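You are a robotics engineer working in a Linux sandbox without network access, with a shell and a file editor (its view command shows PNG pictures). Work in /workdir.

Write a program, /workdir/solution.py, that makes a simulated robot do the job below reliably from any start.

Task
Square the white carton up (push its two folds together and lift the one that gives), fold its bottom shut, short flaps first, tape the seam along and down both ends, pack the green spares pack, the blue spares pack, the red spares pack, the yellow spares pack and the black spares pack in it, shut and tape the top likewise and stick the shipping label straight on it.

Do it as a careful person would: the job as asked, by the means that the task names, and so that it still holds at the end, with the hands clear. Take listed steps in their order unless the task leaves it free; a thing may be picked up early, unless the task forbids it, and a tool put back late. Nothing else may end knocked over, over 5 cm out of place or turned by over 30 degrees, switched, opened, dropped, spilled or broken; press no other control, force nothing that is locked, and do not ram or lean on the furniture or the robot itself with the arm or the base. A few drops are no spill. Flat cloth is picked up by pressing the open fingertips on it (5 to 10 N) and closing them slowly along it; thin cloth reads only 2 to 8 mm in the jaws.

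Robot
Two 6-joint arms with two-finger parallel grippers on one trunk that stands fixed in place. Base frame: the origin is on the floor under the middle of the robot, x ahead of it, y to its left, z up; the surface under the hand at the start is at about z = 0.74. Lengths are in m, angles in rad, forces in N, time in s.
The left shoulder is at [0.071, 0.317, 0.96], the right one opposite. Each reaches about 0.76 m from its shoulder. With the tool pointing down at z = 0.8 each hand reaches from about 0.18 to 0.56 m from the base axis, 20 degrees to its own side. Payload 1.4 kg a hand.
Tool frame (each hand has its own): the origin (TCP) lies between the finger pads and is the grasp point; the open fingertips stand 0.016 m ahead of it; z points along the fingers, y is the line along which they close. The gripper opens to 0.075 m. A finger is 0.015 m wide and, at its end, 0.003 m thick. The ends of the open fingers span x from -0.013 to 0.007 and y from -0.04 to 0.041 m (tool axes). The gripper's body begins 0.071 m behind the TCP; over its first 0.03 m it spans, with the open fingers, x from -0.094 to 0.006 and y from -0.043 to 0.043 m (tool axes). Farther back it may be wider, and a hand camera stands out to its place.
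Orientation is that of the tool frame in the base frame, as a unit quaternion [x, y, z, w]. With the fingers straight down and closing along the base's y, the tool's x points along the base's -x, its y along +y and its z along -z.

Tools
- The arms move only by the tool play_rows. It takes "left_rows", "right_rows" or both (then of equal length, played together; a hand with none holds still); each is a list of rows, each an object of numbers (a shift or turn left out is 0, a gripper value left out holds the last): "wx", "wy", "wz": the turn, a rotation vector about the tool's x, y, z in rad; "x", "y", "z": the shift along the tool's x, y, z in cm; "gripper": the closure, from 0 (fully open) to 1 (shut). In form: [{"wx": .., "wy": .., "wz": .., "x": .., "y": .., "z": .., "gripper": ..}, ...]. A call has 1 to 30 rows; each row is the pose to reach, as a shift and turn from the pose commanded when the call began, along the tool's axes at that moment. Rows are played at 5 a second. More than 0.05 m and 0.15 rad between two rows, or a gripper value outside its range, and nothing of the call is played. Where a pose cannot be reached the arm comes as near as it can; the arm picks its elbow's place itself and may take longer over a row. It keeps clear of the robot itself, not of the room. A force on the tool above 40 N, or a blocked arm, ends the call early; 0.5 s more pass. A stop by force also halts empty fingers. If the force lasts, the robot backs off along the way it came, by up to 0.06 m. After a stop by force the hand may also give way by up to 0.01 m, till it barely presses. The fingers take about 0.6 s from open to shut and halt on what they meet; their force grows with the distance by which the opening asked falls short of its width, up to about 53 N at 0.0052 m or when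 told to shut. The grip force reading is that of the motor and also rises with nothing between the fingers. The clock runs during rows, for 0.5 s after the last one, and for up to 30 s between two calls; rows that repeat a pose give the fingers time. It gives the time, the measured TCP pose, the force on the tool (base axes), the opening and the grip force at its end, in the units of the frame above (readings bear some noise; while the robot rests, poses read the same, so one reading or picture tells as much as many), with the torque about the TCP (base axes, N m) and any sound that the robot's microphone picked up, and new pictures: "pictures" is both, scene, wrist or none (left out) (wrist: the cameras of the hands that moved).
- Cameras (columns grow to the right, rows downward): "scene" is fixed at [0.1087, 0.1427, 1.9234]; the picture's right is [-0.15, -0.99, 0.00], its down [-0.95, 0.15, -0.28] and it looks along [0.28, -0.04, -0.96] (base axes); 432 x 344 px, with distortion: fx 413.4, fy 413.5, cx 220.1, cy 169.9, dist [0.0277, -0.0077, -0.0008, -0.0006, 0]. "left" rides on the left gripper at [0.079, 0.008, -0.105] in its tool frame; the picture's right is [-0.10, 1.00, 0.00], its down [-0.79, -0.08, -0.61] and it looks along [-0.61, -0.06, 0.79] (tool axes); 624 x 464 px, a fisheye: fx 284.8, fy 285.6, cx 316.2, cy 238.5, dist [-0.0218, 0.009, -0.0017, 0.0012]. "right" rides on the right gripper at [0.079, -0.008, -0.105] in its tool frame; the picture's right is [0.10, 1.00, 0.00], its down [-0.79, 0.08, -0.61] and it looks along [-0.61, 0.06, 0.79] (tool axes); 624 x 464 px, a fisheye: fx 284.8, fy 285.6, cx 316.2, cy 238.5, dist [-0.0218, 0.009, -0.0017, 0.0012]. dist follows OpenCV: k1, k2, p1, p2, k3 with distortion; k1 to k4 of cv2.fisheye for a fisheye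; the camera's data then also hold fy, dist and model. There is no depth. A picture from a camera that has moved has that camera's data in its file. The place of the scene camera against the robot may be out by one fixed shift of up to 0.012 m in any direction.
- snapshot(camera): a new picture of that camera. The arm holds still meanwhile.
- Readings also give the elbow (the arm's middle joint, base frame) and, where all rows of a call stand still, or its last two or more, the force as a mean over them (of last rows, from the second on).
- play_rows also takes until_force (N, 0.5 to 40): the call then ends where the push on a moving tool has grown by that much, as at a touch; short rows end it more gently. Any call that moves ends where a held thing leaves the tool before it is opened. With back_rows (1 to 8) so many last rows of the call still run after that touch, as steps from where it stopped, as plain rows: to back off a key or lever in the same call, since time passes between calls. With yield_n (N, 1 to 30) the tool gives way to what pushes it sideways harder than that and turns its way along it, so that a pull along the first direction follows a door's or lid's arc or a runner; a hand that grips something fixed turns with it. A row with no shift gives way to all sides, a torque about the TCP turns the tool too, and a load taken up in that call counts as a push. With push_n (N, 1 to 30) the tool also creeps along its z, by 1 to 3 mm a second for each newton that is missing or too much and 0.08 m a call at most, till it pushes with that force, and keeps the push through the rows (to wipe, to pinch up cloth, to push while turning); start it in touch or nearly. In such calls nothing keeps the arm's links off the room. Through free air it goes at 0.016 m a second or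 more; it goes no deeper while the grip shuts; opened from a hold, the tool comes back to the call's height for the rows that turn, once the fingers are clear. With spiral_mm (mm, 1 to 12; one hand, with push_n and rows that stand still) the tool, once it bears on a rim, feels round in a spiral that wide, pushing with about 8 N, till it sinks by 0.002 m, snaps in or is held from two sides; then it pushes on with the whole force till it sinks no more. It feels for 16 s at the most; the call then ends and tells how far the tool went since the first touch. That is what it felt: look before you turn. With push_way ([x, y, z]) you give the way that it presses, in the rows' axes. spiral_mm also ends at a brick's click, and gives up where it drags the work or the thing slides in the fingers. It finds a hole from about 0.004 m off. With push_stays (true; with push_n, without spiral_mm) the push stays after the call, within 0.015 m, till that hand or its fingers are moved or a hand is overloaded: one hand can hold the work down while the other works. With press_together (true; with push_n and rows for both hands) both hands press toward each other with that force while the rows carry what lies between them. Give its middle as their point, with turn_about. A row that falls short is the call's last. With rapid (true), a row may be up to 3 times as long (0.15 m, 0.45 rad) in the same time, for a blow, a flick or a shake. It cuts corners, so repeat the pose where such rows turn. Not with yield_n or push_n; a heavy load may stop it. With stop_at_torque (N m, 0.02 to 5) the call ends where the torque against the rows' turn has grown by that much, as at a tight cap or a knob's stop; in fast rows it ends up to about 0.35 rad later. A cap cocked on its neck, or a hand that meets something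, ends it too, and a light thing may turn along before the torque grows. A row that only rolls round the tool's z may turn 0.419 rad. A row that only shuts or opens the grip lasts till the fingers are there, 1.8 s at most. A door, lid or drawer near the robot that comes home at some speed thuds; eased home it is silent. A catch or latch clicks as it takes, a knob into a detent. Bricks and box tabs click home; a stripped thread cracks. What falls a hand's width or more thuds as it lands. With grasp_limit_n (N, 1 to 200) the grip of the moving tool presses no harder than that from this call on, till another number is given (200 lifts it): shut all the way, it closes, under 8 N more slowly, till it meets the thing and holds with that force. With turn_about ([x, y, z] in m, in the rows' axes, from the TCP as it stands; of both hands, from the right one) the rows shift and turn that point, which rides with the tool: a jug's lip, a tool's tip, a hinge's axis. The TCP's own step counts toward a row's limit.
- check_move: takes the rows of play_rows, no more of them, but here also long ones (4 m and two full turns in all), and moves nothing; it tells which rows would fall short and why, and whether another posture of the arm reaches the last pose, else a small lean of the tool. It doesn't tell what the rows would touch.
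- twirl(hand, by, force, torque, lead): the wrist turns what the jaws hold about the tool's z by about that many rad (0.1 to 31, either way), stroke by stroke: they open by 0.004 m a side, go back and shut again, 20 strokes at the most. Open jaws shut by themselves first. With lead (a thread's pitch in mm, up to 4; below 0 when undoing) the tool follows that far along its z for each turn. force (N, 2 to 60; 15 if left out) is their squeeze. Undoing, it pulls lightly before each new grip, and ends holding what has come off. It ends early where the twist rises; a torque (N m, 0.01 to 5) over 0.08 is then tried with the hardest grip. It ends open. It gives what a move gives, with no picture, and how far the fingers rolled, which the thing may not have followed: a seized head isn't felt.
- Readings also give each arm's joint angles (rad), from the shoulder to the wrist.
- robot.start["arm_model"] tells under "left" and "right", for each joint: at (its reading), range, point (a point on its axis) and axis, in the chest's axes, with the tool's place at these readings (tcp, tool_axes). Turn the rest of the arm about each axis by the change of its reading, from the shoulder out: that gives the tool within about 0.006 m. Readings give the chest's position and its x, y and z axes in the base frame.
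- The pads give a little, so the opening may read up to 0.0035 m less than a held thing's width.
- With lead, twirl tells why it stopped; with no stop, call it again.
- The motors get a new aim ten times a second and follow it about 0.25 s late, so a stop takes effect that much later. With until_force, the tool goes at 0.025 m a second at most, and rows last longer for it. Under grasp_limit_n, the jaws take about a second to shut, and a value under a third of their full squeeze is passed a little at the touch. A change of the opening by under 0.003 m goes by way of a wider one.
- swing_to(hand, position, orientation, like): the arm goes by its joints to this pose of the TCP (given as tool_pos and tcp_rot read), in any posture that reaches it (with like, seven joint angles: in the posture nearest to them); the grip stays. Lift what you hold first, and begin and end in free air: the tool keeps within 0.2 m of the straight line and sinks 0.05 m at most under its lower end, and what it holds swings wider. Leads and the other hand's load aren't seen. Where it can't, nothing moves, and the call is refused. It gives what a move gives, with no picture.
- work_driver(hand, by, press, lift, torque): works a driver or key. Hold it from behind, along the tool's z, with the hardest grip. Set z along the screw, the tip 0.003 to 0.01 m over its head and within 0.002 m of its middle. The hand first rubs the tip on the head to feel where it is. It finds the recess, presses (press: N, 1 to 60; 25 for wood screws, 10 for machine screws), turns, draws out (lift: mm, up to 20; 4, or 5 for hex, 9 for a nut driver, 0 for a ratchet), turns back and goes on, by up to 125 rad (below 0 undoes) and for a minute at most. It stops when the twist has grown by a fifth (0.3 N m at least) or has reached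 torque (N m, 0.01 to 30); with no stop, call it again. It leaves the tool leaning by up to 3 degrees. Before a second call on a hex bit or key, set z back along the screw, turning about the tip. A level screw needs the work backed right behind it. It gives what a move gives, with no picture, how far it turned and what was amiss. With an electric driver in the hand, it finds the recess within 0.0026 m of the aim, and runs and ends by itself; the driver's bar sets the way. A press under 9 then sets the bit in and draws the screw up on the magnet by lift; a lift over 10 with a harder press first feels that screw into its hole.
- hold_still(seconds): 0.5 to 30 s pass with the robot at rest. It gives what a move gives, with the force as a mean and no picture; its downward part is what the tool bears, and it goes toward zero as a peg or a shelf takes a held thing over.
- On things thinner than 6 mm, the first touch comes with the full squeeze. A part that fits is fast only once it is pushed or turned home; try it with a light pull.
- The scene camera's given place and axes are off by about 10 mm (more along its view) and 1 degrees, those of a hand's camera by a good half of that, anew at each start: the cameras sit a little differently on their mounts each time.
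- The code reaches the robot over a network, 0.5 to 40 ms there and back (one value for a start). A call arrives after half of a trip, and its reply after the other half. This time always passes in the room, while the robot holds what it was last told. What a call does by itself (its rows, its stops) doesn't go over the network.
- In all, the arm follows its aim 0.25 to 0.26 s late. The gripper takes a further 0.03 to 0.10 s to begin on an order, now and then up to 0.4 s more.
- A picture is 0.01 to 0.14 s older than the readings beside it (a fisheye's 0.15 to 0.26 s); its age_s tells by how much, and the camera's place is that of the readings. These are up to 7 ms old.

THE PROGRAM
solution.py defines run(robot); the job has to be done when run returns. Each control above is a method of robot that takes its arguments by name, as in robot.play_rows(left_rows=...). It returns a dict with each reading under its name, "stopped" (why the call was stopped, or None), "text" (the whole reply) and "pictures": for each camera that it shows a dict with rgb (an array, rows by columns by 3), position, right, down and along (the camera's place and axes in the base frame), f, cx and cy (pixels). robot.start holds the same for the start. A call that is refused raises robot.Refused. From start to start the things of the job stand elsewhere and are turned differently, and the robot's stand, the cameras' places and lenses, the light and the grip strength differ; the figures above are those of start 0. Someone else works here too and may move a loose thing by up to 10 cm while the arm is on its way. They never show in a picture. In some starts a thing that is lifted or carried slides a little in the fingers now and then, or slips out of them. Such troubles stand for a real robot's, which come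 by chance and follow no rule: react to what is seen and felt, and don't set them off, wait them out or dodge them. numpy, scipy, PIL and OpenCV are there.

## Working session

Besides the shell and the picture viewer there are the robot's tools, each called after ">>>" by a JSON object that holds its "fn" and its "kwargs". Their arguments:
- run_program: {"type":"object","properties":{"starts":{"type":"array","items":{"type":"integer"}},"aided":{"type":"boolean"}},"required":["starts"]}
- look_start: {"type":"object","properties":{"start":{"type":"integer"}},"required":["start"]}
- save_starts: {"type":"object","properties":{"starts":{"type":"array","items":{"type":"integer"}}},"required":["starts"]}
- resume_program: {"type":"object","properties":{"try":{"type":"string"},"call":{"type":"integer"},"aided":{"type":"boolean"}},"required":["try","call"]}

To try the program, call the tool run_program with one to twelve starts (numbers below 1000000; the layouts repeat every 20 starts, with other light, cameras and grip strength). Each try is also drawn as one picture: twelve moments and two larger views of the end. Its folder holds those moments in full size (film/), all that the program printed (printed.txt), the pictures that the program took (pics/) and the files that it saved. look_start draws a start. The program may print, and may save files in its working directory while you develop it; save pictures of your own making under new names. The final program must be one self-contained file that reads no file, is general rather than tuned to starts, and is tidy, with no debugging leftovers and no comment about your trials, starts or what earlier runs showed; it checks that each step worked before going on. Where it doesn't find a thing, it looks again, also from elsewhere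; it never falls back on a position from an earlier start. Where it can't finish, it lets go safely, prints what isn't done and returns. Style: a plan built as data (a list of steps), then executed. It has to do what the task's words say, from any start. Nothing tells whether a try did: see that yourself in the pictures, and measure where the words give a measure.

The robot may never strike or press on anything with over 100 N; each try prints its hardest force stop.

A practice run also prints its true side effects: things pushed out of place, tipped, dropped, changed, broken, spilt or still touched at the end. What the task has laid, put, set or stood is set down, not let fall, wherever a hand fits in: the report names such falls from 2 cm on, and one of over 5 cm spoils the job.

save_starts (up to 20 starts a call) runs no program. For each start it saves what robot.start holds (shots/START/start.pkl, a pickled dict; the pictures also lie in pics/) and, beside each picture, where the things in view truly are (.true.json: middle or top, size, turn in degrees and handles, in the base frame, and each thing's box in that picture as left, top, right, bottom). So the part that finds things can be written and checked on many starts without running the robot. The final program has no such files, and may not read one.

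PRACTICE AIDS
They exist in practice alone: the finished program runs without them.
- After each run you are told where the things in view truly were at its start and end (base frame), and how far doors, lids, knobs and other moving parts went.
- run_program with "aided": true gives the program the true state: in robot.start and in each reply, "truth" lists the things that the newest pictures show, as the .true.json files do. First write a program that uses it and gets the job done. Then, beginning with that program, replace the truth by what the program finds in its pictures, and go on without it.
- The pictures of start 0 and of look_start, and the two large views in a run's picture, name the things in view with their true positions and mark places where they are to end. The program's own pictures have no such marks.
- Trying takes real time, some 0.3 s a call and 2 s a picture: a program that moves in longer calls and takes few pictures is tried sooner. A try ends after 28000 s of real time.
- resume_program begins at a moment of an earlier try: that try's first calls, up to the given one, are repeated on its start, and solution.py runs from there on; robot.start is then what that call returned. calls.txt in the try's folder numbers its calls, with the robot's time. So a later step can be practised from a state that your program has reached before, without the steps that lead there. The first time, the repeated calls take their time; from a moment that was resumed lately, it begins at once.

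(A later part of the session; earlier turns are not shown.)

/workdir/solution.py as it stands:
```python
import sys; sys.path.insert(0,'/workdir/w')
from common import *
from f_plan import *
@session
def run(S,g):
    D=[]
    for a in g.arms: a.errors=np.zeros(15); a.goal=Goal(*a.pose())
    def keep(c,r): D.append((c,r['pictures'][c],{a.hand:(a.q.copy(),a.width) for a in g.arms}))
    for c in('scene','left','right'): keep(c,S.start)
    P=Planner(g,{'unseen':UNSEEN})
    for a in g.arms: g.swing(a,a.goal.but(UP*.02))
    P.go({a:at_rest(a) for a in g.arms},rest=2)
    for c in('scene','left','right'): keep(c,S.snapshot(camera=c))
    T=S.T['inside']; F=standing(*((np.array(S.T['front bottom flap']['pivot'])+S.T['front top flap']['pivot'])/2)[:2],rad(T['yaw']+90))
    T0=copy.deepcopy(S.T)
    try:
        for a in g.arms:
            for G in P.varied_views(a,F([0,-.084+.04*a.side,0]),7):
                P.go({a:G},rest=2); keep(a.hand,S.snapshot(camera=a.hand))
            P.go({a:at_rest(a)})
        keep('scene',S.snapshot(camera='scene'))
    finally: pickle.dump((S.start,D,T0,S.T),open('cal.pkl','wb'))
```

```bash
cd /workdir && ls runs | tr '\n' ' '; ls w; cat w/common.py; for n in 022 025; do echo "=== $n"; cat runs/${n}_*/solution.py; done; echo === turn; cat w/exp_turn.py
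```

```text
002_start1 003_start7 004_start19 005_start19 006_start19 007_start19 008_start19 009_start19 010_start19 011_start8 012_start19 013_start19 014_start19 015_start19 016_start19 017_start0 017_start12 017_start19 017_start7 018_start0 019_start0 020_start0 021_start0 022_start0 023_start0 024_start0 025_start0 026_start0 027_start0 028_start0 029_start0 030_start0 031_start0 032_start0 033_start0 034_start0 035_start0 036_start0 037_start0 038_start0 039_start0 040_start0 041_start0 042_start0 043_start0 044_start0 045_start0 046_start0 047_start0 048_start0 049_start0 050_start0 051_start0 052_start0 053_start0 054_start20 054_start21 054_start22 054_start23 054_start24 054_start25 054_start26 054_start27 054_start28 054_start29 __pycache__
a.png
all.png
c.py
cal.py
cal0.pkl
cal12.pkl
cal19.pkl
cal2.py
cal3.py
cal4.py
cal5.py
cal7.pkl
calb0.pkl
calb12.pkl
calb19.pkl
calb7.pkl
common.py
dry.py
errors.pkl
ex.py
exp_label.py
exp_long.py
exp_square.py
exp_turn.py
k.py
lg.py
m.py
ortho.py
s0.png
src_old
src_old2
sv.py
sv2.py
t.py
tab.py
tp.py
u.py
import sys; sys.path.insert(0,'/workdir/src')
from dev import *
X,Y,_=np.eye(3)
def lean(a,psi,lam):
    psi,lam=rad(psi),rad(lam); d=np.array([np.sin(psi),0,np.cos(psi)]); n=np.array([0,-a.side,0])
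    return axes(d*np.cos(lam)+n*np.sin(lam),[np.cos(psi),0,-np.sin(psi)])
def inward(a,psi,lam,cam=1):
    psi,lam=rad(psi),rad(lam); d=np.array([np.sin(psi),0,np.cos(psi)]); n=np.array([0,-a.side,0])
    return axes(d*np.cos(lam)+n*np.sin(lam),cam*(n*np.cos(lam)-d*np.sin(lam)))
def report(S,g,t,only='bottom'): print(S.n,t,S.ang(only),'F',g.last['left_contact_force'],g.last['right_contact_force'],'e',*[((a.where(a.goal.point)-a.goal.spot)*1000).round(0) for a in g.arms],S.T['inside']['top'],S.T['inside']['yaw'])
class A0:
    def __init__(s,h): s.hand=h; s.side=SIDE[h]
    def q(s,G): return joints_for(s.hand,G.p,G.R)
    def margin(s,G):
        q,sp=s.q(G); return min(np.min(q-Q_LOW),np.min(Q_HIGH-q))+min(sp,0)
    def say(s,G,t=''): print(t,s.hand,np.degrees(s.q(G)[0]).round(),'m %.2f'%s.margin(G))
=== 022
import sys; sys.path.insert(0,'/workdir/src')
from dev import *
@session
def run(S,g):
    L,R=g.arms
    g.swing(R,Goal([.36,-.27,.9],DOWN)); g.swing(L,Goal([.3,.42,.93],DOWN))
    h=Goal([0.371+.03,-0.277+.001,0.769],rz(rad(2))@DOWN)
    g.move({R:[h.but(UP*.06),h]},speed=.1); g.grip(1,R)
    R.load=(3.8,np.array([-.085,0,0])); a=rad(-75); h2=Goal([0.29,-0.33,0.769],rz(a)@DOWN)
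    g.move({R:[h.but(UP*.03),h2.but(UP*.03),h2]},speed=.1); R.load=None; g.grip(0,R); g.move({R:h2.but(UP*.1)})
    Q=rz(rad(17)); F=np.array([.366,.153,.74])+Q@[0,.12,0]
    def left(F,Q,tilt,d=0,h=0,f=(0,0,0),**k): return Goal(F+Q@[0,.004+d,.002+h],Q@rx(rad(-tilt))@DOWN,TIP,Q@f,**k)
    def right(F,Q,a,tilt,f=(0,0,0),d=0,h=0,**k): return Goal(F+Q@[0,-.24-.17*np.cos(rad(a))-d,.004+.17*np.sin(rad(a))+h],Q@rx(rad(tilt))@DOWN,[0,-.002,.008],Q@f,**k)
    def rep(t): print(S.n,t,S.ang('wall'),S.T['back wall']['pivot'],'F',g.last['left_contact_force'],g.last['right_contact_force'],'e',((L.where()-L.goal.spot)*1000).round(0),((R.where(R.goal.point)-R.goal.spot)*1000).round(0))
    g.move({L:left(F,Q,25,.006,.05,grip=1),R:right(F,Q,2,45,d=.025,h=.05,grip=.72)},by_joints=True)
    g.move({L:left(F,Q,25,.006),R:right(F,Q,2,45,d=.025,h=.006)},speed=.05); g.snap('right','scene'); rep('down')
    g.move({L:left(F,Q,25,f=[0,-2,-4]),R:right(F,Q,2,45,[0,2,0],h=.006)},speed=.03); g.snap('right','left','scene'); rep('in')
    for a,f in[(8,14),(15,16),(25,14),(40,9),(60,6),(80,4),(95,4)]:
        u=unit([0,.24+.17*np.cos(rad(a)),-.17*np.sin(rad(a))])
        g.move({L:left(F,Q,np.interp(a,[25,95],[25,48]),f=[0,-f*u[1],-3]),R:right(F,Q,a,45,u*f)},speed=.05); rep(a)
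        if a in(15,95): g.snap('right','scene')
    F=np.array([.42,.11,.74]); Q=rz(0)
    g.move({L:L.goal.but(UP*.004,push=L.goal.push*[1,1,0])})
    g.move({L:left(F,Q,48,h=.004,f=[0,-f*u[1],0]),R:right(F,Q,a,45,u*f)},speed=.06); rep('slid')
    g.move({R:right(F,Q,100,35,[0,3,-8])},speed=.05); rep(100); g.snap('right','scene')
    g.move({L:[L.goal.but([0,.05,.05]),Goal([.33,.42,.93],DOWN)]}); g.snap('scene'); rep('left away')
    for a in[115,130,145,160]:
        g.move({R:right(F,Q,a,85-a/2,[0,2,-8])},speed=.06); rep(a)
    g.snap('right','scene')
    for a in[145,130,115,100,85]:
        g.move({R:right(F,Q,a,85-a/2,h=.005)},speed=.08); rep(a)
    g.move({R:R.goal.but([0,-.08,.03])},speed=.05); g.snap('scene'); rep('free')
=== 025
import sys; sys.path.insert(0,'/workdir/src')
from dev import *
@session
def run(S,g):
    L,R=g.arms
    def left(F,Q,tilt,d=0,h=0,f=(0,0,0),**k): return Goal(F+Q@[0,.004+d,.002+h],Q@rx(rad(-tilt))@DOWN,TIP,Q@f,**k)
    def right(F,Q,a,tilt,f=(0,0,0),d=0,h=0,**k): return Goal(F+Q@[0,-.24-.17*np.cos(rad(a))-d,.004+.17*np.sin(rad(a))+h],Q@rx(rad(tilt))@DOWN,[0,-.002,.008],Q@f,**k)
    def rep(t): print(S.n,t,S.ang('wall'),S.T['back wall']['pivot'],'F',g.last['left_contact_force'],g.last['right_contact_force'],'e',((L.where()-L.goal.spot)*1000).round(0),((R.where(R.goal.point)-R.goal.spot)*1000).round(0))
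    F=np.array([.42,.132,.74]); Q=rz(0); g.snap('scene')
    def state():
        g.snap('scene'); T=S.T['back wall']; a=180-T['now']; Q=rz(np.arctan2(-T['axis'][1],-T['axis'][0]))
        F=np.r_[T['pivot'][:2],.74]+Q@[0,.24+.17*np.cos(rad(a)),0]; return F,Q,a
    def release():
        F,Q,a=state()
        for a in[130,115,105,95,85,75,65]:
            g.move({R:right(F,Q,a,min(45,95-a/2),h=.02,d=.015)},speed=.05); print(a,S.T['right wall']['now'],end=' | ')
        g.move({R:R.goal.but([0,-.04,.02])}); rep('free')
    def over():
        F,Q,a=state()
        g.move({L:[left(F,Q,48,.03,.06),left(F,Q,48,.003)],R:[right(F,Q,a,45,d=.02,h=.02)]})
        g.move({R:[right(F,Q,b,45) for b in np.linspace(a,95,4)]+[right(F,Q,100,35,[0,2,-8])]},speed=.06)
        g.move({L:[L.goal.but([0,.05,.05]),L.goal.but([0,.2,.12])]})
        g.move({R:[right(F,Q,a,85-a/2,[0,2,-8]) for a in(115,129)]},speed=.06); rep('over')
    S.hold_still(seconds=15); release()
    over(); release()
    over(); S.hold_still(seconds=30); release()
    over(); S.hold_still(seconds=30); S.hold_still(seconds=30); release()
    g.move({R:Goal([.33,-.3,.95],DOWN)}); g.snap('scene'); S.hold_still(seconds=20); rep('later')
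=== turn
import sys; sys.path.insert(0,'/workdir/src')
from dev import *
def inward(a,psi,lam,cam=1):
    psi,lam=rad(psi),rad(lam); d=np.array([np.sin(psi),0,np.cos(psi)]); n=np.array([0,-a.side,0])
    return axes(d*np.cos(lam)+n*np.sin(lam),cam*(n*np.cos(lam)-d*np.sin(lam)))
@session
def run(S,g):
    L,R=g.arms; Y=np.array([0,1.,0])
    g.snap('scene'); c=np.array(S.T['right wall']['centre'])+Y*.122; print(c)
    def rep(t): print(S.n,t,S.ang('bottom'),'F',g.last['left_contact_force'],g.last['right_contact_force'],'e',*[((a.where(a.goal.point)-a.goal.spot)*1000).round(0) for a in g.arms])
    def clamp(a,c,al,d=0,f=0,**k): return tip(c+Y*a.side*(.125+d),inward(a,117+al,55),push=-Y*a.side*f,**k)
    g.move({a:clamp(a,c+UP*.08,0,.06,grip=.2) for a in g.arms},by_joints=True)
    g.move({a:[clamp(a,c,0,.03)] for a in g.arms})
    g.move({a:[clamp(a,c,0),clamp(a,c,0,0,7)] for a in g.arms},speed=.04); g.snap('scene'); rep('clamp')
    at=lambda al,h:np.array([.44,0,.74+h+.089*np.cos(rad(al))+.1355*np.sin(rad(al))])
    g.move({a:[clamp(a,at(al,.015),al,0,7) for al in range(0,91,15)] for a in g.arms},speed=.1,spin=.45); g.snap('scene'); rep('turned'); S.show('right wall','left wall','back wall','white carton')
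    g.move({a:[clamp(a,at(90,0),90,0,7),clamp(a,at(90,0),90,.03)] for a in g.arms},speed=.04); g.snap('scene'); rep('set'); S.show('right wall','left wall','back wall','white carton','inside')
    c=at(90,0)
    def flap(a,al,f=0,d=0,**k):
        u=-Y*a.side*np.sin(rad(al))+UP*np.cos(rad(al)); n=Y*a.side*np.cos(rad(al))+UP*np.sin(rad(al))
        return tip(c+Y*a.side*.122+UP*.047+u*.06+n*(.004+d),inward(a,np.interp(al,[0,70],[150,175]),np.interp(al,[0,120],[52,32]),-1),push=-n*f,**k)
    g.move({a:clamp(a,c+UP*.07,60,.12,grip=1) for a in g.arms})
    g.move({a:flap(a,0,d=.1) for a in g.arms},by_joints=True); g.move({a:flap(a,0,d=.015) for a in g.arms}); g.snap('scene','left','right'); rep('ready')
    for al in [15,30,45,60,75,90,105,120,132]:
        g.move({a:flap(a,al,2) for a in g.arms},speed=.05); rep(al)
    g.snap('scene','left'); S.hold_still(seconds=15)
    for al in [115,100,85,70,55,40]:
        g.move({a:flap(a,al) for a in g.arms},speed=.04); rep(al)
    g.snap('scene','left')
```

```bash
cd /workdir && for n in 033 041 044 046 047 051; do echo "=== $n"; cat runs/${n}_*/solution.py; done; echo === label; cat w/exp_label.py; echo == tp; cat w/tp.py
```

```text
=== 033
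import sys; sys.path.insert(0,'/workdir/w')
from common import *
@session
def run(S,g):
    L,R=g.arms; c=np.array([.441,.001,.876]); rep=lambda t:report(S,g,t)
    def pinch(al,out=0,**k): return Goal(c+[.087,.102+out,.0505]+(-X*np.sin(rad(al))+UP*np.cos(rad(al)))*.064,inward(L,180-al,45,1),**k)
    g.move({a:a.goal.but(Y*a.side*.12+UP*.05) for a in g.arms})
    hold=tip(c+[-.04,0,.047-.022],lean(R,165,0))
    g.move({R:hold.but([0,-.1,.12],R=lean(R,150,20),grip=0),L:pinch(0,.09,grip=.3)},by_joints=True)
    g.move({R:[hold.but(UP*.06),hold.but(push=-4*UP)],L:pinch(0)},speed=.08); rep('ready')
    g.grip(1,L)
    g.move({L:[pinch(al) for al in(20,40,55)]},speed=.05); rep(55)
    g.move({R:[hold.but(UP*.06),hold.but([0,-.03,.125],R=lean(R,150,10))]},speed=.1); rep('up')
    def near(x,z,f=(0,0,0),**k): return tip(c+[x,.02,.0505+.004+z],inward(R,178,20,-1),push=f,**k)
    g.move({R:near(-.065,.105),L:pinch(68)},by_joints=True); rep('round')
    g.move({R:near(-.065,.058)},speed=.1); g.snap('scene','right')
    for al in [0,20,40,55,66]:
        n=np.array([np.cos(rad(al)),0,-np.sin(rad(al))])*3.2
        g.move({R:near(-.089+.0375+.058*np.sin(rad(al)),.058*np.cos(rad(al)),n),L:pinch(68,push=-n*[.7,0,0])},speed=.05); rep(al)
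    g.move({R:near(0,.02,-4*UP),L:pinch(68)}); g.snap('scene','left'); rep('both')
    g.move({L:pinch(68).but(UP*.003,grip=.82)},rest=2); g.move({L:pinch(68,.07).but(UP*.003)},speed=.08); rep('out')
    for z,f in[(.01,8),(0,8),(0,12)]:
        g.move({R:near(0,z,-f*UP)},speed=.05); rep(z)
    g.snap('scene','left','right')
    seam=tip(c+[0,.09,.0545],inward(L,180,45,-1))
    g.move({L:L.goal.but([0,.05,.08])}); g.move({L:seam.but([0,.08,.08],grip=.1)},by_joints=True); g.move({L:[seam.but(UP*.02),seam,seam.but(push=-12*UP)]},speed=.06); rep('held')
    g.move({R:[near(0,.04),near(0,.06).but(-Y*.2)]},speed=.1); rep('away')
    g.snap('scene','left','right')
=== 041
import sys; sys.path.insert(0,'/workdir/w')
from common import *
@session
def run(S,g):
    L,R=g.arms; c=np.array([.45,-.04,.9265]); Q=rz(rad(18)); rep=lambda t:report(S,g,t)
    def G(p,Rr,point=TIP,push=(0,0,0),**k): return Goal(c+Q@p,Q@Rr,point,Q@push,**k)
    def on(s,al,y,r,d=0): return np.array([s*(.087-r*np.sin(rad(al))+d*np.cos(rad(al))),y,r*np.cos(rad(al))+d*np.sin(rad(al))])
    def pinch(s,al,out=0,d=0,**k): return G(on(s,al,(.102 if s>0 else .11)+out,.064,d),inward(L,180-s*al,*((45,1) if s>0 else (80,-1))),(0,0,0),**k)
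    def find():
        nonlocal c,Q
        g.snap('scene'); T=S.T['inside']; c=np.r_[T['top'][:2],.9265]; Q=rz(rad(T['yaw']+90))
    def press(s,al,d=0,f=0,**k): return G(on(s,al,-.07,.064,.002+d),inward(R,165,18,-1),push=-UP*f,**k)
    def crease(s):
        g.move({R:press(s,80,.045,grip=1),L:pinch(s,81,push=-2*UP)},speed=.08); rep('bent')
        g.move({R:[press(s,80,.005),press(s,80,0,6)]},speed=.06); rep('both')
        g.move({L:pinch(s,80,0,.003,grip=.85)},rest=2); g.move({L:pinch(s,80,.05,.003)},speed=.08); rep('out')
        g.move({R:press(s,90,0,12)},speed=.05); rep('flat')
    g.move({R:press(1,80,.05,grip=1),L:pinch(1,58,push=-2*UP)},by_joints=True,speed=.1); rep('dragged')
    crease(1)
    g.move({L:pinch(1,42,.12,grip=.4).but(UP*.05,grip=.4)}); find()
    g.move({L:pinch(-1,0,.09).but(UP*.03)},by_joints=True); g.move({L:pinch(-1,0,.05)},rest=2); g.snap('scene','left')
    g.move({L:pinch(-1,0)},speed=.08); g.grip(1,L); rep('near')
    g.move({L:[pinch(-1,al) for al in(30,60)]},speed=.05); rep(60)
    g.move({R:press(1,90,.065)},speed=.08)
    crease(-1)
    g.move({R:[press(-1,90,.06),press(-1,90,.06).but(-Y*.15)]},speed=.08); find(); rep('free')
    def seam(y,z,f=0,**k): return G([0,y,.002+z],inward(L,180,20,-1),push=-UP*f,**k)
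    g.move({L:seam(.17,.085,grip=0)},by_joints=True); g.move({L:seam(.09,.07)},rest=2); g.snap('left')
    for z,f in((.035,0),(.02,14),(0,20),(0,14)): g.move({L:seam(.09,z,f)},speed=.05); rep(z)
    g.snap('scene','left'); find()
    a=rad(-75); h=Goal(np.array([0.29,-0.33,0.769])+rz(a)[:,0]*.015,rz(a+np.pi)@DOWN)
    g.move({R:h.but(UP*.1,grip=0)},by_joints=True); g.move({R:h},speed=.08); g.grip(1,R)
    R.load=(3.8,np.array([.07,0,0])); g.move({R:h.but(UP*.2)},rest=2)
    ROL=np.array([0.187,0.03,0.0])
    def gun(y,z,gam,f=(0,0,0)): return G([.004,y,z],axes(X,[0,np.sin(rad(gam)),-np.cos(rad(gam))]),ROL,f)
    g.move({R:[gun(-.27,0,0)]},by_joints=True,rest=2)
    g.move({R:[gun(-.17,-.055,10)]},rest=2); st(g,'hover',[R])
    g.snap('scene','left','right'); S.show('red tape gun')
=== 044
import sys; sys.path.insert(0,'/workdir/w')
from common import *
@session
def run(S,g):
    L,R=g.arms; c=np.array([.45,-.04,.9265]); Q=rz(rad(18)); rep=lambda t:report(S,g,t)
    def G(p,Rr,point=TIP,push=(0,0,0),**k): return Goal(c+Q@p,Q@Rr,point,Q@push,**k)
    def find():
        nonlocal c,Q
        T=S.T['inside']; c=np.r_[T['top'][:2],.9265]; Q=rz(rad(T['yaw']+90))
    g.snap('scene'); find()
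    def seam(y,z,f=0,**k): return G([0,y,.002+z],inward(L,180,22,-1),push=-UP*f,**k)
    g.move({L:[L.goal.but(Q@[0,.05,.01]),L.goal.but(Q@[0,.05,.07])]})
    g.move({L:seam(.21,.07,grip=0)},by_joints=True); g.move({L:seam(.085,.06)},rest=2); rep('above')
    for z,f in((.035,0),(.02,7),(0,12)): g.move({L:seam(.085,z,f)},speed=.05); rep(z)
    g.move({R:R.goal.but(UP*.03,push=(0,0,0)),L:seam(.085,0,22)},speed=.05); rep('R up')
    g.move({R:R.goal.but([0,-.15,.04])}); rep('R off')
    g.snap('scene','left'); find()
    a=rad(-75); h=Goal(np.array([0.29,-0.33,0.769])+rz(a)[:,0]*.015,rz(a+np.pi)@DOWN)
    g.move({R:h.but(UP*.1,grip=0)},by_joints=True); g.move({R:h},speed=.08); g.grip(1,R)
    R.load=(3.8,np.array([.07,0,0])); g.move({R:h.but(UP*.2)},rest=2)
    ROL=np.array([0.187,0.03,0.0])
    def gun(y,z,gam,f=(0,0,0)): return G([.004,y,z],axes(X,[0,np.sin(rad(gam)),-np.cos(rad(gam))]),ROL,f)
    g.move({R:[gun(-.27,0,0)]},by_joints=True,rest=2)
    g.move({R:[gun(-.17,-.055,10)]},rest=2); st(g,'hover',[R])
    g.snap('left','scene'); S.show('red tape gun')
=== 046
import sys; sys.path.insert(0,'/workdir/w')
from tp import *
@session
def run(S,g):
    L,R=g.arms; B=Box(S,g); gun,rep=B.gun,B.rep
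    g.move({R:gun(-.14,-.055,15)},speed=.04); rep('near')
    g.move({R:gun(-.136,-.055,15,4*Y)},speed=.04,rest=3); rep('press')
    g.move({R:gun(-.136,-.015,15,3*Y)},speed=.03); rep('up')
    g.move({R:gun(-.136,.002,15,1.5*Y)},speed=.03); rep('up')
    g.move({R:gun(-.128,.018,15)},speed=.03); rep('over')
    g.move({R:gun(-.112,.018,15)},speed=.03); rep('over')
    g.move({R:gun(-.112,.014,15,-5*UP)},speed=.03); rep('land')
    g.move({R:gun(-.06,.014,15,-5*UP)},speed=.03); rep('top'); g.snap('scene')
    g.move({R:gun(.0,.014,25,-5*UP)},speed=.03); rep('top')
    g.move({R:gun(.03,.014,32,-5*UP)},speed=.03); rep('top')
    g.snap('left','scene'); S.show('red tape gun')
    g.move({L:L.goal.but(UP*.03,push=(0,0,0))},speed=.04,rest=5); rep('L up')
    g.move({L:L.goal.but([0,.1,0])}); g.snap('left','scene'); rep('L off')
=== 047
import sys; sys.path.insert(0,'/workdir/w')
from tp import *
@session
def run(S,g):
    L,R=g.arms; B=Box(S,g); gun,rep=B.gun,B.rep
    g.move({L:L.goal.but([0,.08,0])}); g.move({L:Goal([.33,.40,.82],rz(.45)@inward(L,175,30,-1))},by_joints=True)
    g.move({R:gun(.07,.014,0,-5*UP)},speed=.05); rep('top')
    g.move({R:gun(.11,.014,-50,-5*UP)},speed=.05); rep('top')
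    g.move({R:gun(.122,.014,-55,-2*UP)},speed=.03); rep('edge')
    g.move({R:gun(.133,.010,-55,-1*UP)},speed=.02); rep('corner')
    g.move({R:gun(.136,.0,-55,)},speed=.02); rep('corner')
    g.move({R:gun(.136,-.02,-55,-Y)},speed=.02); rep('down')
    g.move({R:gun(.136,-.06,-55,-Y)},speed=.02); rep('down'); g.snap('left','scene')
    for gam in (-45,-38,-30,-22):
        g.move({R:gun(.136,-.06,gam,-Y)},speed=.04); rep('cut')
    g.move({R:gun(.17,-.06,-22)},speed=.04); rep('away')
    g.snap('left','scene'); S.show('red tape gun')
=== 051
import sys; sys.path.insert(0,'/workdir/w')
from tp import *
@session
def run(S,g):
    L,R=g.arms; B=Box(S,g)
    T=S.T['shipping label']; c=np.array(T['centre']); Q=rz(rad(T['yaw']+90))
    def P(d,t=25,z=0,**k): return Goal(c+Q@[-.057+d,0,z],Q@ry(rad(t))@rz(rad(25))@axes(X,-Y),TIP,**k)
    g.move({R:P(-.02)},rest=2); g.snap('right'); print(S.T['label feeder'])
    g.move({R:P(.016,z=-.002)},speed=.03,rest=2); st(g,'at',[R])
    g.grip(1,R); g.snap('right'); st(g,'shut',[R]); S.show('shipping label')
    for d,z in ((0,.005),(-.03,.015),(-.04,.05),(-.04,.17)):
        g.move({R:P(d,25,z)},speed=.03,rest=1); st(g,'pull',[R]); S.show('shipping label')
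        if z in(.015,.17): g.snap('right')
    print(S.T['shipping label']); g.snap('scene')
=== label
import sys; sys.path.insert(0,'/workdir/w')
from tp import *
@session
def run(S,g):
    L,R=g.arms; B=Box(S,g)
    def rep(t):
        T=S.T['shipping label']; print(S.n,t,(1000*B.Q.T@(T['centre']-B.c)).round(),T['yaw']-S.T['inside']['yaw'],T['tilt'],T['foot_top_z'],T['n']==S.n,S.T['inside']['top'],'R',(1000*B.Q.T@(R.where()-B.c)).round(),g.last['right_contact_force'],R.width)
    def P(y,z,t=27,**k): return B.G([y,.02,z+.002],ry(rad(t))@rz(rad(25))@axes(X,-Y),**k)
    def W(y,z,f=0,x=-.04,**k): return B.G([y,.02,z+.002],inward(L,175,30,-1),push=-UP*f,**k)
    g.move({R:P(-.12,.10),L:W(.02,.05).but(Y*.15,grip=1)},by_joints=True)
    for y,z in ((-.02,.075),(-.025,.05),(-.035,.025),(-.041,.006)):
        g.move({R:P(y,z)},speed=.05,rest=1); rep('down')
    g.snap('left')
    g.move({L:[W(.02,.03),W(.02,0),W(.02,0,6)]},speed=.07); rep('pin')
    g.move({R:P(-.041,.010,grip=.85)},rest=2); rep('open'); g.snap('right')
    g.move({R:P(-.08,.012)},speed=.02); rep('out'); g.move({R:P(-.2,.05)}); rep('away')
    g.move({L:W(-.05,0,6)},speed=.04); rep('wiped')
    g.move({L:[W(-.05,.04),W(0,.08).but(Y*.02)]},speed=.08,rest=2); rep('free'); g.snap('left','scene')
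== tp
from common import *
ROL=np.array([0.187,0.03,0.0])
class Box:
    def __init__(s,S,g,z=.9265): s.S,s.g,s.z=S,g,z; s.find()
    def find(s):
        T=s.S.T['inside']; s.c=np.r_[T['top'][:2],s.z]; s.Q=rz(rad(T['yaw']+90))
    def G(s,p,Rr,point=TIP,push=(0,0,0),**k): return Goal(s.c+s.Q@p,s.Q@Rr,point,s.Q@push,**k)
    def gun(s,y,z,gam,f=(0,0,0),x=.002): return s.G([x,y,z],axes(X,[0,np.sin(rad(gam)),-np.cos(rad(gam))]),ROL,f)
    def rep(s,t):
        g,S=s.g,s.S; R=g.right; T=S.T['inside']; M=s.Q.T@R.pose()[1]
        print(S.n,t,S.ang('k bottom'),'roller',(1000*s.Q.T@(R.where(ROL)-s.c)).round(),'gam %.0f'%np.degrees(np.arctan2(M[1,0],-M[2,0])),'F',(s.Q.T@g.last['right_contact_force']).round(1),'w',R.width,T['top'],T['yaw'],'' if T['n']==S.n else 'stale')
```

View /workdir/start0/pics/000_scene.png

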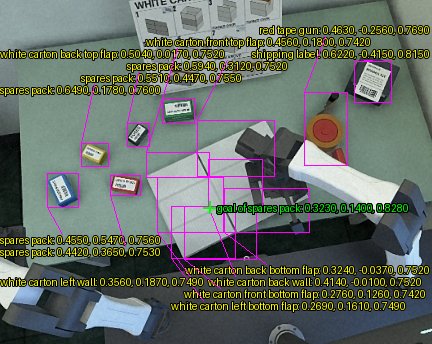

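```bash
cd /workdir && cat w/ex.py; echo ==== ; cat solution.py; echo ====; cat w/dry.py; echo ====; cat w/sv2.py; echo ====; cat w/tab.py; python3 w/tab.py
```

```text
import sys; sys.path.insert(0,'/workdir/w')
from common import *
from b_body import *
L,R=A0('left'),A0('right'); ROL=np.array([0.187,0.03,0.0])
GUN=np.array([[x,0,0,.016] for x in(-.05,-.025,0,.06)]+[[.131+.028*np.cos(a),.027+.028*np.sin(a),0,.028] for a in np.arange(8)*np.pi/4]+[[.2,-.01,0,.02]])
GUNT=np.c_[(GUN[:,:3]-[.045,0,0])*[1,-1,-1],GUN[:,3]]
def balls(a,G,w=0,gun=False): return arm_balls(a.hand,a.q(G)[0],np.r_[hand_balls(w),GUNT] if gun else hand_balls(w))
def sc(a,G,w=0,gun=False,other=None,boxes=[]):
    m=a.margin(G)
    if m<-.05: return m
    B=balls(a,G,w,gun); m=min(m,10*box_gaps(B[2:],TRUNK+[BASE.box([2,2,.1],[1.1,0,.69])]).min())
    if boxes: m=min(m,10*box_gaps(np.r_[B[2:12],B[32:44]],boxes).min()+.1)
    if other is not None: m=min(m,10*ball_gaps(B,other).min())
    return m
def study(cx,cy,yaw,z):
    F=standing(cx,cy,rad(yaw),z); G=lambda p,Rr,point=TIP:Goal(F(p),F.R@Rr,point)
    box=[F.box([.178,.248,.3],[0,0,-.15])]
    on=lambda s,al,y,r:np.array([s*(.087-r*np.sin(rad(al))),y,r*np.cos(rad(al))])
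    o={}
    for s in(1,-1):
        o['far' if s>0 else 'near']=max((min(sc(L,G(on(s,al,.11+out,.064),inward(L,180-s*al,lam,cam),(0,0,0)),boxes=box) for al,out in((81,0),(81,.04),(40,0),(0,0))),(lam,cam)) for lam in(30,45,60,70,80,90,100,110) for cam in(1,-1))
    o['holder']=max((sc(R,G([-.04,0,-.025],lean(R,psi,0)),.075),psi) for psi in(150,165,180))
    o['Rseam']=max((min(sc(R,G([0,-.07,h],inward(R,180,lam,cam)),.075) for h in(0,.07)),(lam,cam)) for lam in(10,20,30) for cam in(1,-1))
    o['Lseam']=max((min(sc(L,G([0,.085,h],inward(L,180,lam,cam)),.075) for h in(0,.03)),(lam,cam)) for lam in(10,20,30) for cam in(1,-1))
    gun=lambda y,h,gam:G([0,y,h],axes(X,[0,np.sin(rad(gam)),-np.cos(rad(gam))]),ROL)
    o['gun0']=(min(sc(R,gun(*k),.022,True) for k in((-.16,-.06,15),(-.13,.02,15),(.02,.014,30))),)
    best=(-9,)
    for g1,g2 in((-72,-52),(-60,-52),(-52,-52)):
        gs=[gun(.128,.012,g1),gun(.136,-.062,g2)]; m=min(sc(R,k,.022,True) for k in gs)
        if m<best[0]: continue
        B=np.vstack([balls(R,k,.022,True) for k in gs])
        for x in(-.055,0,.055):
            for y in(.07,.03,-.01):
                p=F([x,y,0]); az=np.arctan2(p[1]-.3,p[0]-.06)
                for lean_,side in((0,0),(15,0),(30,0),(15,20),(15,-20)):
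                    for roll in(-90,0,90):
                        A=Goal(p,rz(az)@ry(-rad(lean_))@rx(rad(side))@DOWN@rz(rad(roll)),TIP)
                        if min(m,L.margin(A))>best[0]: best=max(best,(min(m,sc(L,A,other=B)),(g1,x,y,lean_,side,roll)))
    o['cross']=best
    return o
if __name__=='__main__':
  for z in(.9265,.842):
    for yaw in(0,15,30):
        print('z',z,'yaw',yaw)
        for cx in(.36,.40,.44,.48,.52):
            row=''
            for cy in(-.15,-.1,-.05,0):
                o=study(cx,cy,yaw,z); k=sorted(o,key=lambda k:o[k][0]); row+=f' | {o[k[0]][0]:5.2f} {k[0]:5s} {o[k[1]][0]:5.2f} {k[1]:5s}'
            print(f'{cx:.2f}',row)
====
import sys; sys.path.insert(0,'/workdir/w')
from common import *
from f_plan import *
@session
def run(S,g):
    D=[]
    for a in g.arms: a.errors=np.zeros(15); a.goal=Goal(*a.pose())
    def keep(c,r): D.append((c,r['pictures'][c],{a.hand:(a.q.copy(),a.width) for a in g.arms}))
    for c in('scene','left','right'): keep(c,S.start)
    P=Planner(g,{'unseen':UNSEEN})
    for a in g.arms: g.swing(a,a.goal.but(UP*.02))
    P.go({a:at_rest(a) for a in g.arms},rest=2)
    for c in('scene','left','right'): keep(c,S.snapshot(camera=c))
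    T=S.T['inside']; F=standing(*((np.array(S.T['front bottom flap']['pivot'])+S.T['front top flap']['pivot'])/2)[:2],rad(T['yaw']+90))
    T0=copy.deepcopy(S.T)
    try:
        for a in g.arms:
            for G in P.varied_views(a,F([0,-.084+.04*a.side,0]),7):
                P.go({a:G},rest=2); keep(a.hand,S.snapshot(camera=a.hand))
            P.go({a:at_rest(a)})
        keep('scene',S.snapshot(camera='scene'))
    finally: pickle.dump((S.start,D,T0,S.T),open('cal.pkl','wb'))
====
"""dry.py [try call]: runs solution.py on an echo robot, prints small reach margins"""
import sys,pickle,copy,importlib.util,traceback,io,contextlib,os
sys.path[:0]=['/workdir/src','/workdir/w']
from dev import *
import b_rig
class Echo:
    class Refused(Exception): pass
    def __init__(s,start): s.start=start; s.r={k:v for k,v in start.items()}
    def play_rows(s,**kw):
        for h in SIDE:
            if h+'_rows' in kw:
                rows=kw[h+'_rows']; w=rows[-1]; R=Rot.from_quat(s.r[h+'_tcp_rot']).as_matrix()
                s.r[h+'_tool_pos']=np.array(s.r[h+'_tool_pos'])+R@[w.get(k,0)/100 for k in'xyz']; s.r[h+'_tcp_rot']=Rot.from_matrix(R@turned([w.get('w'+k,0) for k in'xyz'])).as_quat()
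        s.r['clock']+=len(rows)/5+.5; return dict(s.r,stopped=None)
    def swing_to(s,hand,position,orientation,**k): s.r[hand+'_tool_pos']=position; s.r[hand+'_tcp_rot']=orientation; return dict(s.r,stopped=None)
    def snapshot(s,**k): return dict(s.r,stopped=None)
    hold_still=snapshot
start=pickle.load(open('/workdir/shots/0/start.pkl','rb'))
import json; start['truth']=[t for c in('scene','left','right') for t in json.load(open(f'/workdir/shots/0/pics/000_{c}.true.json'))['things']]
if len(sys.argv)>2:
    for n,name,kw,r in pickle.load(open(f'/workdir/runs/{sys.argv[1]}/log.pkl','rb')):
        if n<=int(sys.argv[2]) and 'clock' in r: start.update(r)
low={}; order=b_rig.Arm.order
def spy(arm,goal):
    q,m=arm.motors(goal); f=[f for f in traceback.extract_stack() if f.filename.endswith('solution.py')][0]; k=(f.lineno,arm.hand)
    if m<low.get(k,(.15,))[0]: low[k]=(round(m,2),np.degrees(q).round(),goal.spot)
    try: return order(arm,goal)
    except Trouble: P,R=arm_points(arm.hand,q); return P[4],R
b_rig.Arm.order=spy
sp=importlib.util.spec_from_file_location('s','/workdir/solution.py'); m=importlib.util.module_from_spec(sp); sp.loader.exec_module(m)
os.chdir('/tmp'); o=io.StringIO(); E=Echo(start)
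with contextlib.redirect_stdout(o): m.run(E)
print(*o.getvalue().splitlines()[-2:],sep='\n'); print('sim seconds',round(E.r['clock']-start['clock']))
for k,v in low.items(): print(k,*v)
====
import sys; sys.path[:0]=['/workdir/src','/workdir/w']
from sv import *
def setup(st):
    g,V,T=load(st); x,f=pickle.load(open(f'/tmp/x{st}.pkl','rb')); g.left.errors,g.right.errors=x[:15],x[15:30]
    for v in V: v.p,v.R=(v.given[0]+x[30:33],v.given[1]@turned(x[33:])) if v.q is None else getattr(g,v.name).camera(v.q)
    return g,V,T,f
def ortho(V,h,x0,x1,y0,y1,c):
    cells=grid(np.arange(x1,x0,-c),np.arange(y1,y0,-c),TABLE+h); s=w=0
    for v in V:
        d=cells-v.p; k=v.sample(cells,v.clear)*np.minimum(.001*v.f[0]*-d[...,2]/(d**2).sum(-1),1)**2; s=s+k[...,None]*v.sample(cells); w=w+k
    return (s/(w[...,None]+1e-6)).astype(np.uint8)[...,::-1]
if __name__=='__main__':
    ims=[]
    for st in(22,27):
        g,V,T,f=setup(st); ims.append(ortho(V,0.02,.1,1.0,-.65,.75,.002))
    a=np.hstack(ims); ims=[]
    for st in(22,26,28,29):
        g,V,T,f=setup(st); h=T['red tape gun']['handles'][0]; ims.append(ortho([V[5]],0.045,h[0]-.08,h[0]+.27,h[1]-.12,h[1]+.125,.0007)[:500,:350])
    cv2.imwrite('/workdir/w/a.png',np.vstack([a[:,:1400],np.hstack(ims)]))
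====
import json,pickle,numpy as np
for i in range(20):
    T={}
    for c in ['scene','left','right']:
        for t in json.load(open(f'shots/{i}/pics/000_{c}.true.json'))['things']:
            T[(t['name'],tuple(t.get('size',[])))]=t
    s=pickle.load(open(f'shots/{i}/start.pkl','rb'))
    o=f'{i:2d} cam {s["pictures"]["scene"]["position"].round(2)} '
    for (n,sz),t in sorted(T.items()):
        if n in('white carton','red tape gun','shipping label'): o+=f' {n.split()[-1]} {t["centre"]} {t["yaw"]}'+(str(sz) if i<1 or n=='white carton' else '')
    print(o)
    print('     ',[(t['centre'][:2],t['yaw']) for (n,sz),t in sorted(T.items()) if n=='spares pack'], set(sz for (n,sz) in T if n=='spares pack') if i<3 else '')
    if i<3: print([n for n,_ in T])
 0 cam [0.11 0.14 1.92]  gun [0.463, -0.256, 0.769] 2.0(0.307, 0.125, 0.058) label [0.622, -0.415, 0.815] -126.0(0.076, 0.114, 0.0) carton [0.366, 0.153, 0.742] -73.0(0.24, 0.101, 0.004)
      [([0.594, 0.312], -43.0), ([0.551, 0.447], -124.0), ([0.442, 0.365], -110.0), ([0.455, 0.547], 20.0), ([0.649, 0.178], 89.0)] {(0.06, 0.036, 0.024), (0.085, 0.05, 0.032), (0.075, 0.045, 0.026), (0.062, 0.04, 0.03), (0.09, 0.052, 0.04)}
['white carton', 'spares pack', 'white carton inside', 'spares pack', 'spares pack', 'spares pack', 'spares pack', 'shipping label', 'white carton back bottom flap', 'white carton back wall', 'white carton front bottom flap', 'white carton left bottom flap', 'white carton back top flap', 'white carton left wall', 'white carton front top flap', 'red tape gun']
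 1 cam [0.03 0.24 1.95]  label [0.52, -0.534, 0.815] -117.0 carton [0.266, 0.048, 0.742] -90.0(0.24, 0.101, 0.004)
      [([0.485, 0.146], -167.0), ([0.43, 0.3], 39.0), ([0.261, 0.292], 172.0), ([0.283, 0.449], -109.0), ([0.5, 0.417], -126.0)] {(0.06, 0.036, 0.024), (0.085, 0.05, 0.032), (0.075, 0.045, 0.026), (0.062, 0.04, 0.03), (0.09, 0.052, 0.04)}
['white carton', 'spares pack', 'white carton inside', 'spares pack', 'spares pack', 'spares pack', 'spares pack', 'shipping label', 'white carton back wall', 'white carton left wall', 'white carton back top flap', 'white carton front top flap', 'white carton back bottom flap', 'white carton front bottom flap', 'white carton left top flap', 'white carton left bottom flap']
 2 cam [ 0.09 -0.06  1.84]  gun [0.363, -0.156, 0.769] 2.0 label [0.352, -0.317, 0.815] -89.0 carton [0.315, 0.277, 0.742] -70.0(0.24, 0.101, 0.004)
      [([0.564, 0.203], -30.0), ([0.214, 0.456], 88.0), ([0.522, 0.347], 129.0), ([0.294, 0.673], 10.0), ([0.421, 0.562], -155.0)] {(0.06, 0.036, 0.024), (0.085, 0.05, 0.032), (0.075, 0.045, 0.026), (0.062, 0.04, 0.03), (0.09, 0.052, 0.04)}
['white carton', 'spares pack', 'white carton inside', 'spares pack', 'spares pack', 'spares pack', 'spares pack', 'shipping label', 'white carton back bottom flap', 'white carton back wall', 'red tape gun', 'white carton back top flap', 'white carton front bottom flap', 'white carton left bottom flap', 'white carton left wall', 'white carton front top flap']
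 3 cam [0.16 0.39 1.82]  label [0.406, -0.4, 0.815] -109.0 carton [0.352, 0.189, 0.742] -90.0(0.24, 0.101, 0.004)
      [([0.526, 0.184], -98.0), ([0.318, 0.532], 76.0), ([0.508, 0.479], 25.0), ([0.284, 0.377], 81.0), ([0.381, 0.397], -114.0)] 
 4 cam [0.04 0.41 2.12]  gun [0.413, -0.306, 0.769] 2.0 label [0.505, -0.455, 0.815] -90.0
      [([0.615, 0.298], 109.0), ([0.26, 0.388], -140.0), ([0.589, 0.209], 11.0), ([0.371, 0.424], -133.0), ([0.431, 0.296], -175.0)] 
 5 cam [-0.11  0.23  2.16]  label [0.392, -0.433, 0.815] -80.0 carton [0.36, 0.13, 0.742] -102.0(0.24, 0.101, 0.004)
      [([0.298, 0.328], 51.0), ([0.517, 0.347], 99.0), ([0.487, 0.529], 34.0), ([0.429, 0.353], 57.0), ([0.611, 0.331], 113.0)] 
 6 cam [0.22 0.1  1.9 ]  gun [0.413, -0.206, 0.769] 2.0 label [0.532, -0.37, 0.815] -121.0 carton [0.393, 0.21, 0.742] -71.0(0.24, 0.101, 0.004)
      [([0.621, 0.265], 116.0), ([0.441, 0.417], 158.0), ([0.515, 0.544], -34.0), ([0.3, 0.443], -1.0), ([0.58, 0.432], -120.0)] 
 7 cam [0.23 0.07 1.88]  gun [0.513, -0.256, 0.769] 2.0 label [0.538, -0.437, 0.815] -89.0
      [([0.531, 0.447], -174.0), ([0.418, 0.417], 96.0), ([0.721, 0.377], -85.0), ([0.687, 0.169], -109.0), ([0.524, 0.335], -82.0)] 
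 8 cam [0.22 0.01 1.87]  gun [0.513, -0.206, 0.769] 2.0 label [0.605, -0.355, 0.815] -90.0
      [([0.674, 0.292], -99.0), ([0.49, 0.57], 68.0), ([0.563, 0.341], -177.0), ([0.443, 0.406], -91.0), ([0.627, 0.457], -72.0)] 
 9 cam [-0.04  0.2   1.87]  gun [0.413, -0.156, 0.769] 2.0 label [0.465, -0.347, 0.815] -70.0 carton [0.338, 0.228, 0.742] -93.0(0.24, 0.101, 0.004)
      [([0.528, 0.251], 32.0), ([0.331, 0.624], 76.0), ([0.527, 0.545], 138.0), ([0.623, 0.438], 4.0), ([0.358, 0.436], 116.0)] 
10 cam [-0.    0.16  2.17]  gun [0.413, -0.306, 0.769] 2.0 label [0.45, -0.461, 0.815] -114.0
      [([0.641, 0.06], 118.0), ([0.275, 0.375], 42.0), ([0.566, 0.017], -98.0), ([0.606, 0.267], -89.0), ([0.359, 0.288], -14.0)] 
11 cam [-0.22  0.43  1.96]  label [0.52, -0.524, 0.815] -98.0 carton [0.387, 0.027, 0.742] -76.0(0.24, 0.101, 0.004)
      [([0.635, 0.281], 71.0), ([0.413, 0.315], 174.0), ([0.519, 0.378], 66.0), ([0.365, 0.226], -71.0), ([0.528, 0.239], -45.0)] 
12 cam [0.15 0.08 1.92]  label [0.563, -0.516, 0.815] -123.0 carton [0.443, 0.034, 0.742] -104.0(0.24, 0.101, 0.004)
      [([0.475, 0.342], -31.0), ([0.508, 0.221], -60.0), ([0.673, 0.117], -49.0), ([0.618, 0.227], -146.0), ([0.336, 0.244], -137.0)] 
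13 cam [-0.12 -0.27  2.14]  label [0.424, -0.53, 0.815] -91.0 carton [0.348, 0.044, 0.742] -70.0(0.24, 0.101, 0.004)
      [([0.534, 0.289], 71.0), ([0.374, 0.421], 114.0), ([0.511, 0.389], 78.0), ([0.274, 0.279], -115.0), ([0.398, 0.254], 84.0)] 
14 cam [-0.07 -0.08  2.22]  label [0.682, -0.541, 0.815] -65.0 carton [0.401, 0.047, 0.742] -83.0(0.24, 0.101, 0.004)
      [([0.674, 0.271], 68.0), ([0.663, 0.379], -27.0), ([0.497, 0.253], -84.0), ([0.435, 0.371], 169.0), ([0.748, 0.166], 138.0)] 
15 cam [ 0.14 -0.06  1.82]  gun [0.463, -0.156, 0.769] 2.0 label [0.694, -0.191, 0.815] -110.0
      [([0.44, 0.543], 7.0), ([0.351, 0.591], -114.0), ([0.536, 0.522], 97.0), ([0.31, 0.481], -108.0), ([0.693, 0.422], 67.0)] 
16 cam [0.16 0.21 1.85]  gun [0.513, -0.206, 0.769] 2.0 label [0.635, -0.356, 0.815] -96.0
      [([0.704, 0.141], 159.0), ([0.391, 0.522], -72.0), ([0.682, 0.24], -3.0), ([0.485, 0.375], -86.0), ([0.686, 0.369], 11.0)] 
17 cam [0.05 0.26 2.23]  label [0.667, -0.457, 0.815] -125.0 carton [0.391, 0.057, 0.742] -82.0(0.24, 0.101, 0.004)
      [([0.353, 0.268], 124.0), ([0.471, 0.262], 79.0), ([0.537, 0.373], 146.0), ([0.33, 0.349], 180.0), ([0.561, 0.27], 7.0)] 
18 cam [0.03 0.22 1.82]  label [0.455, -0.455, 0.815] -90.0 carton [0.35, 0.09, 0.742] -90.0(0.24, 0.101, 0.004)
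      [([0.516, 0.392], -65.0), ([0.238, 0.257], -50.0), ([0.32, 0.471], -152.0), ([0.391, 0.357], 162.0), ([0.594, 0.286], 3.0)] 
19 cam [0.06 0.33 2.18]  label [0.505, -0.405, 0.815] -90.0 carton [0.4, 0.14, 0.742] -90.0(0.24, 0.101, 0.004)
      [([0.48, 0.308], 174.0), ([0.598, 0.386], 80.0), ([0.488, 0.441], -74.0), ([0.264, 0.4], -23.0), ([0.382, 0.518], -97.0)] 
```

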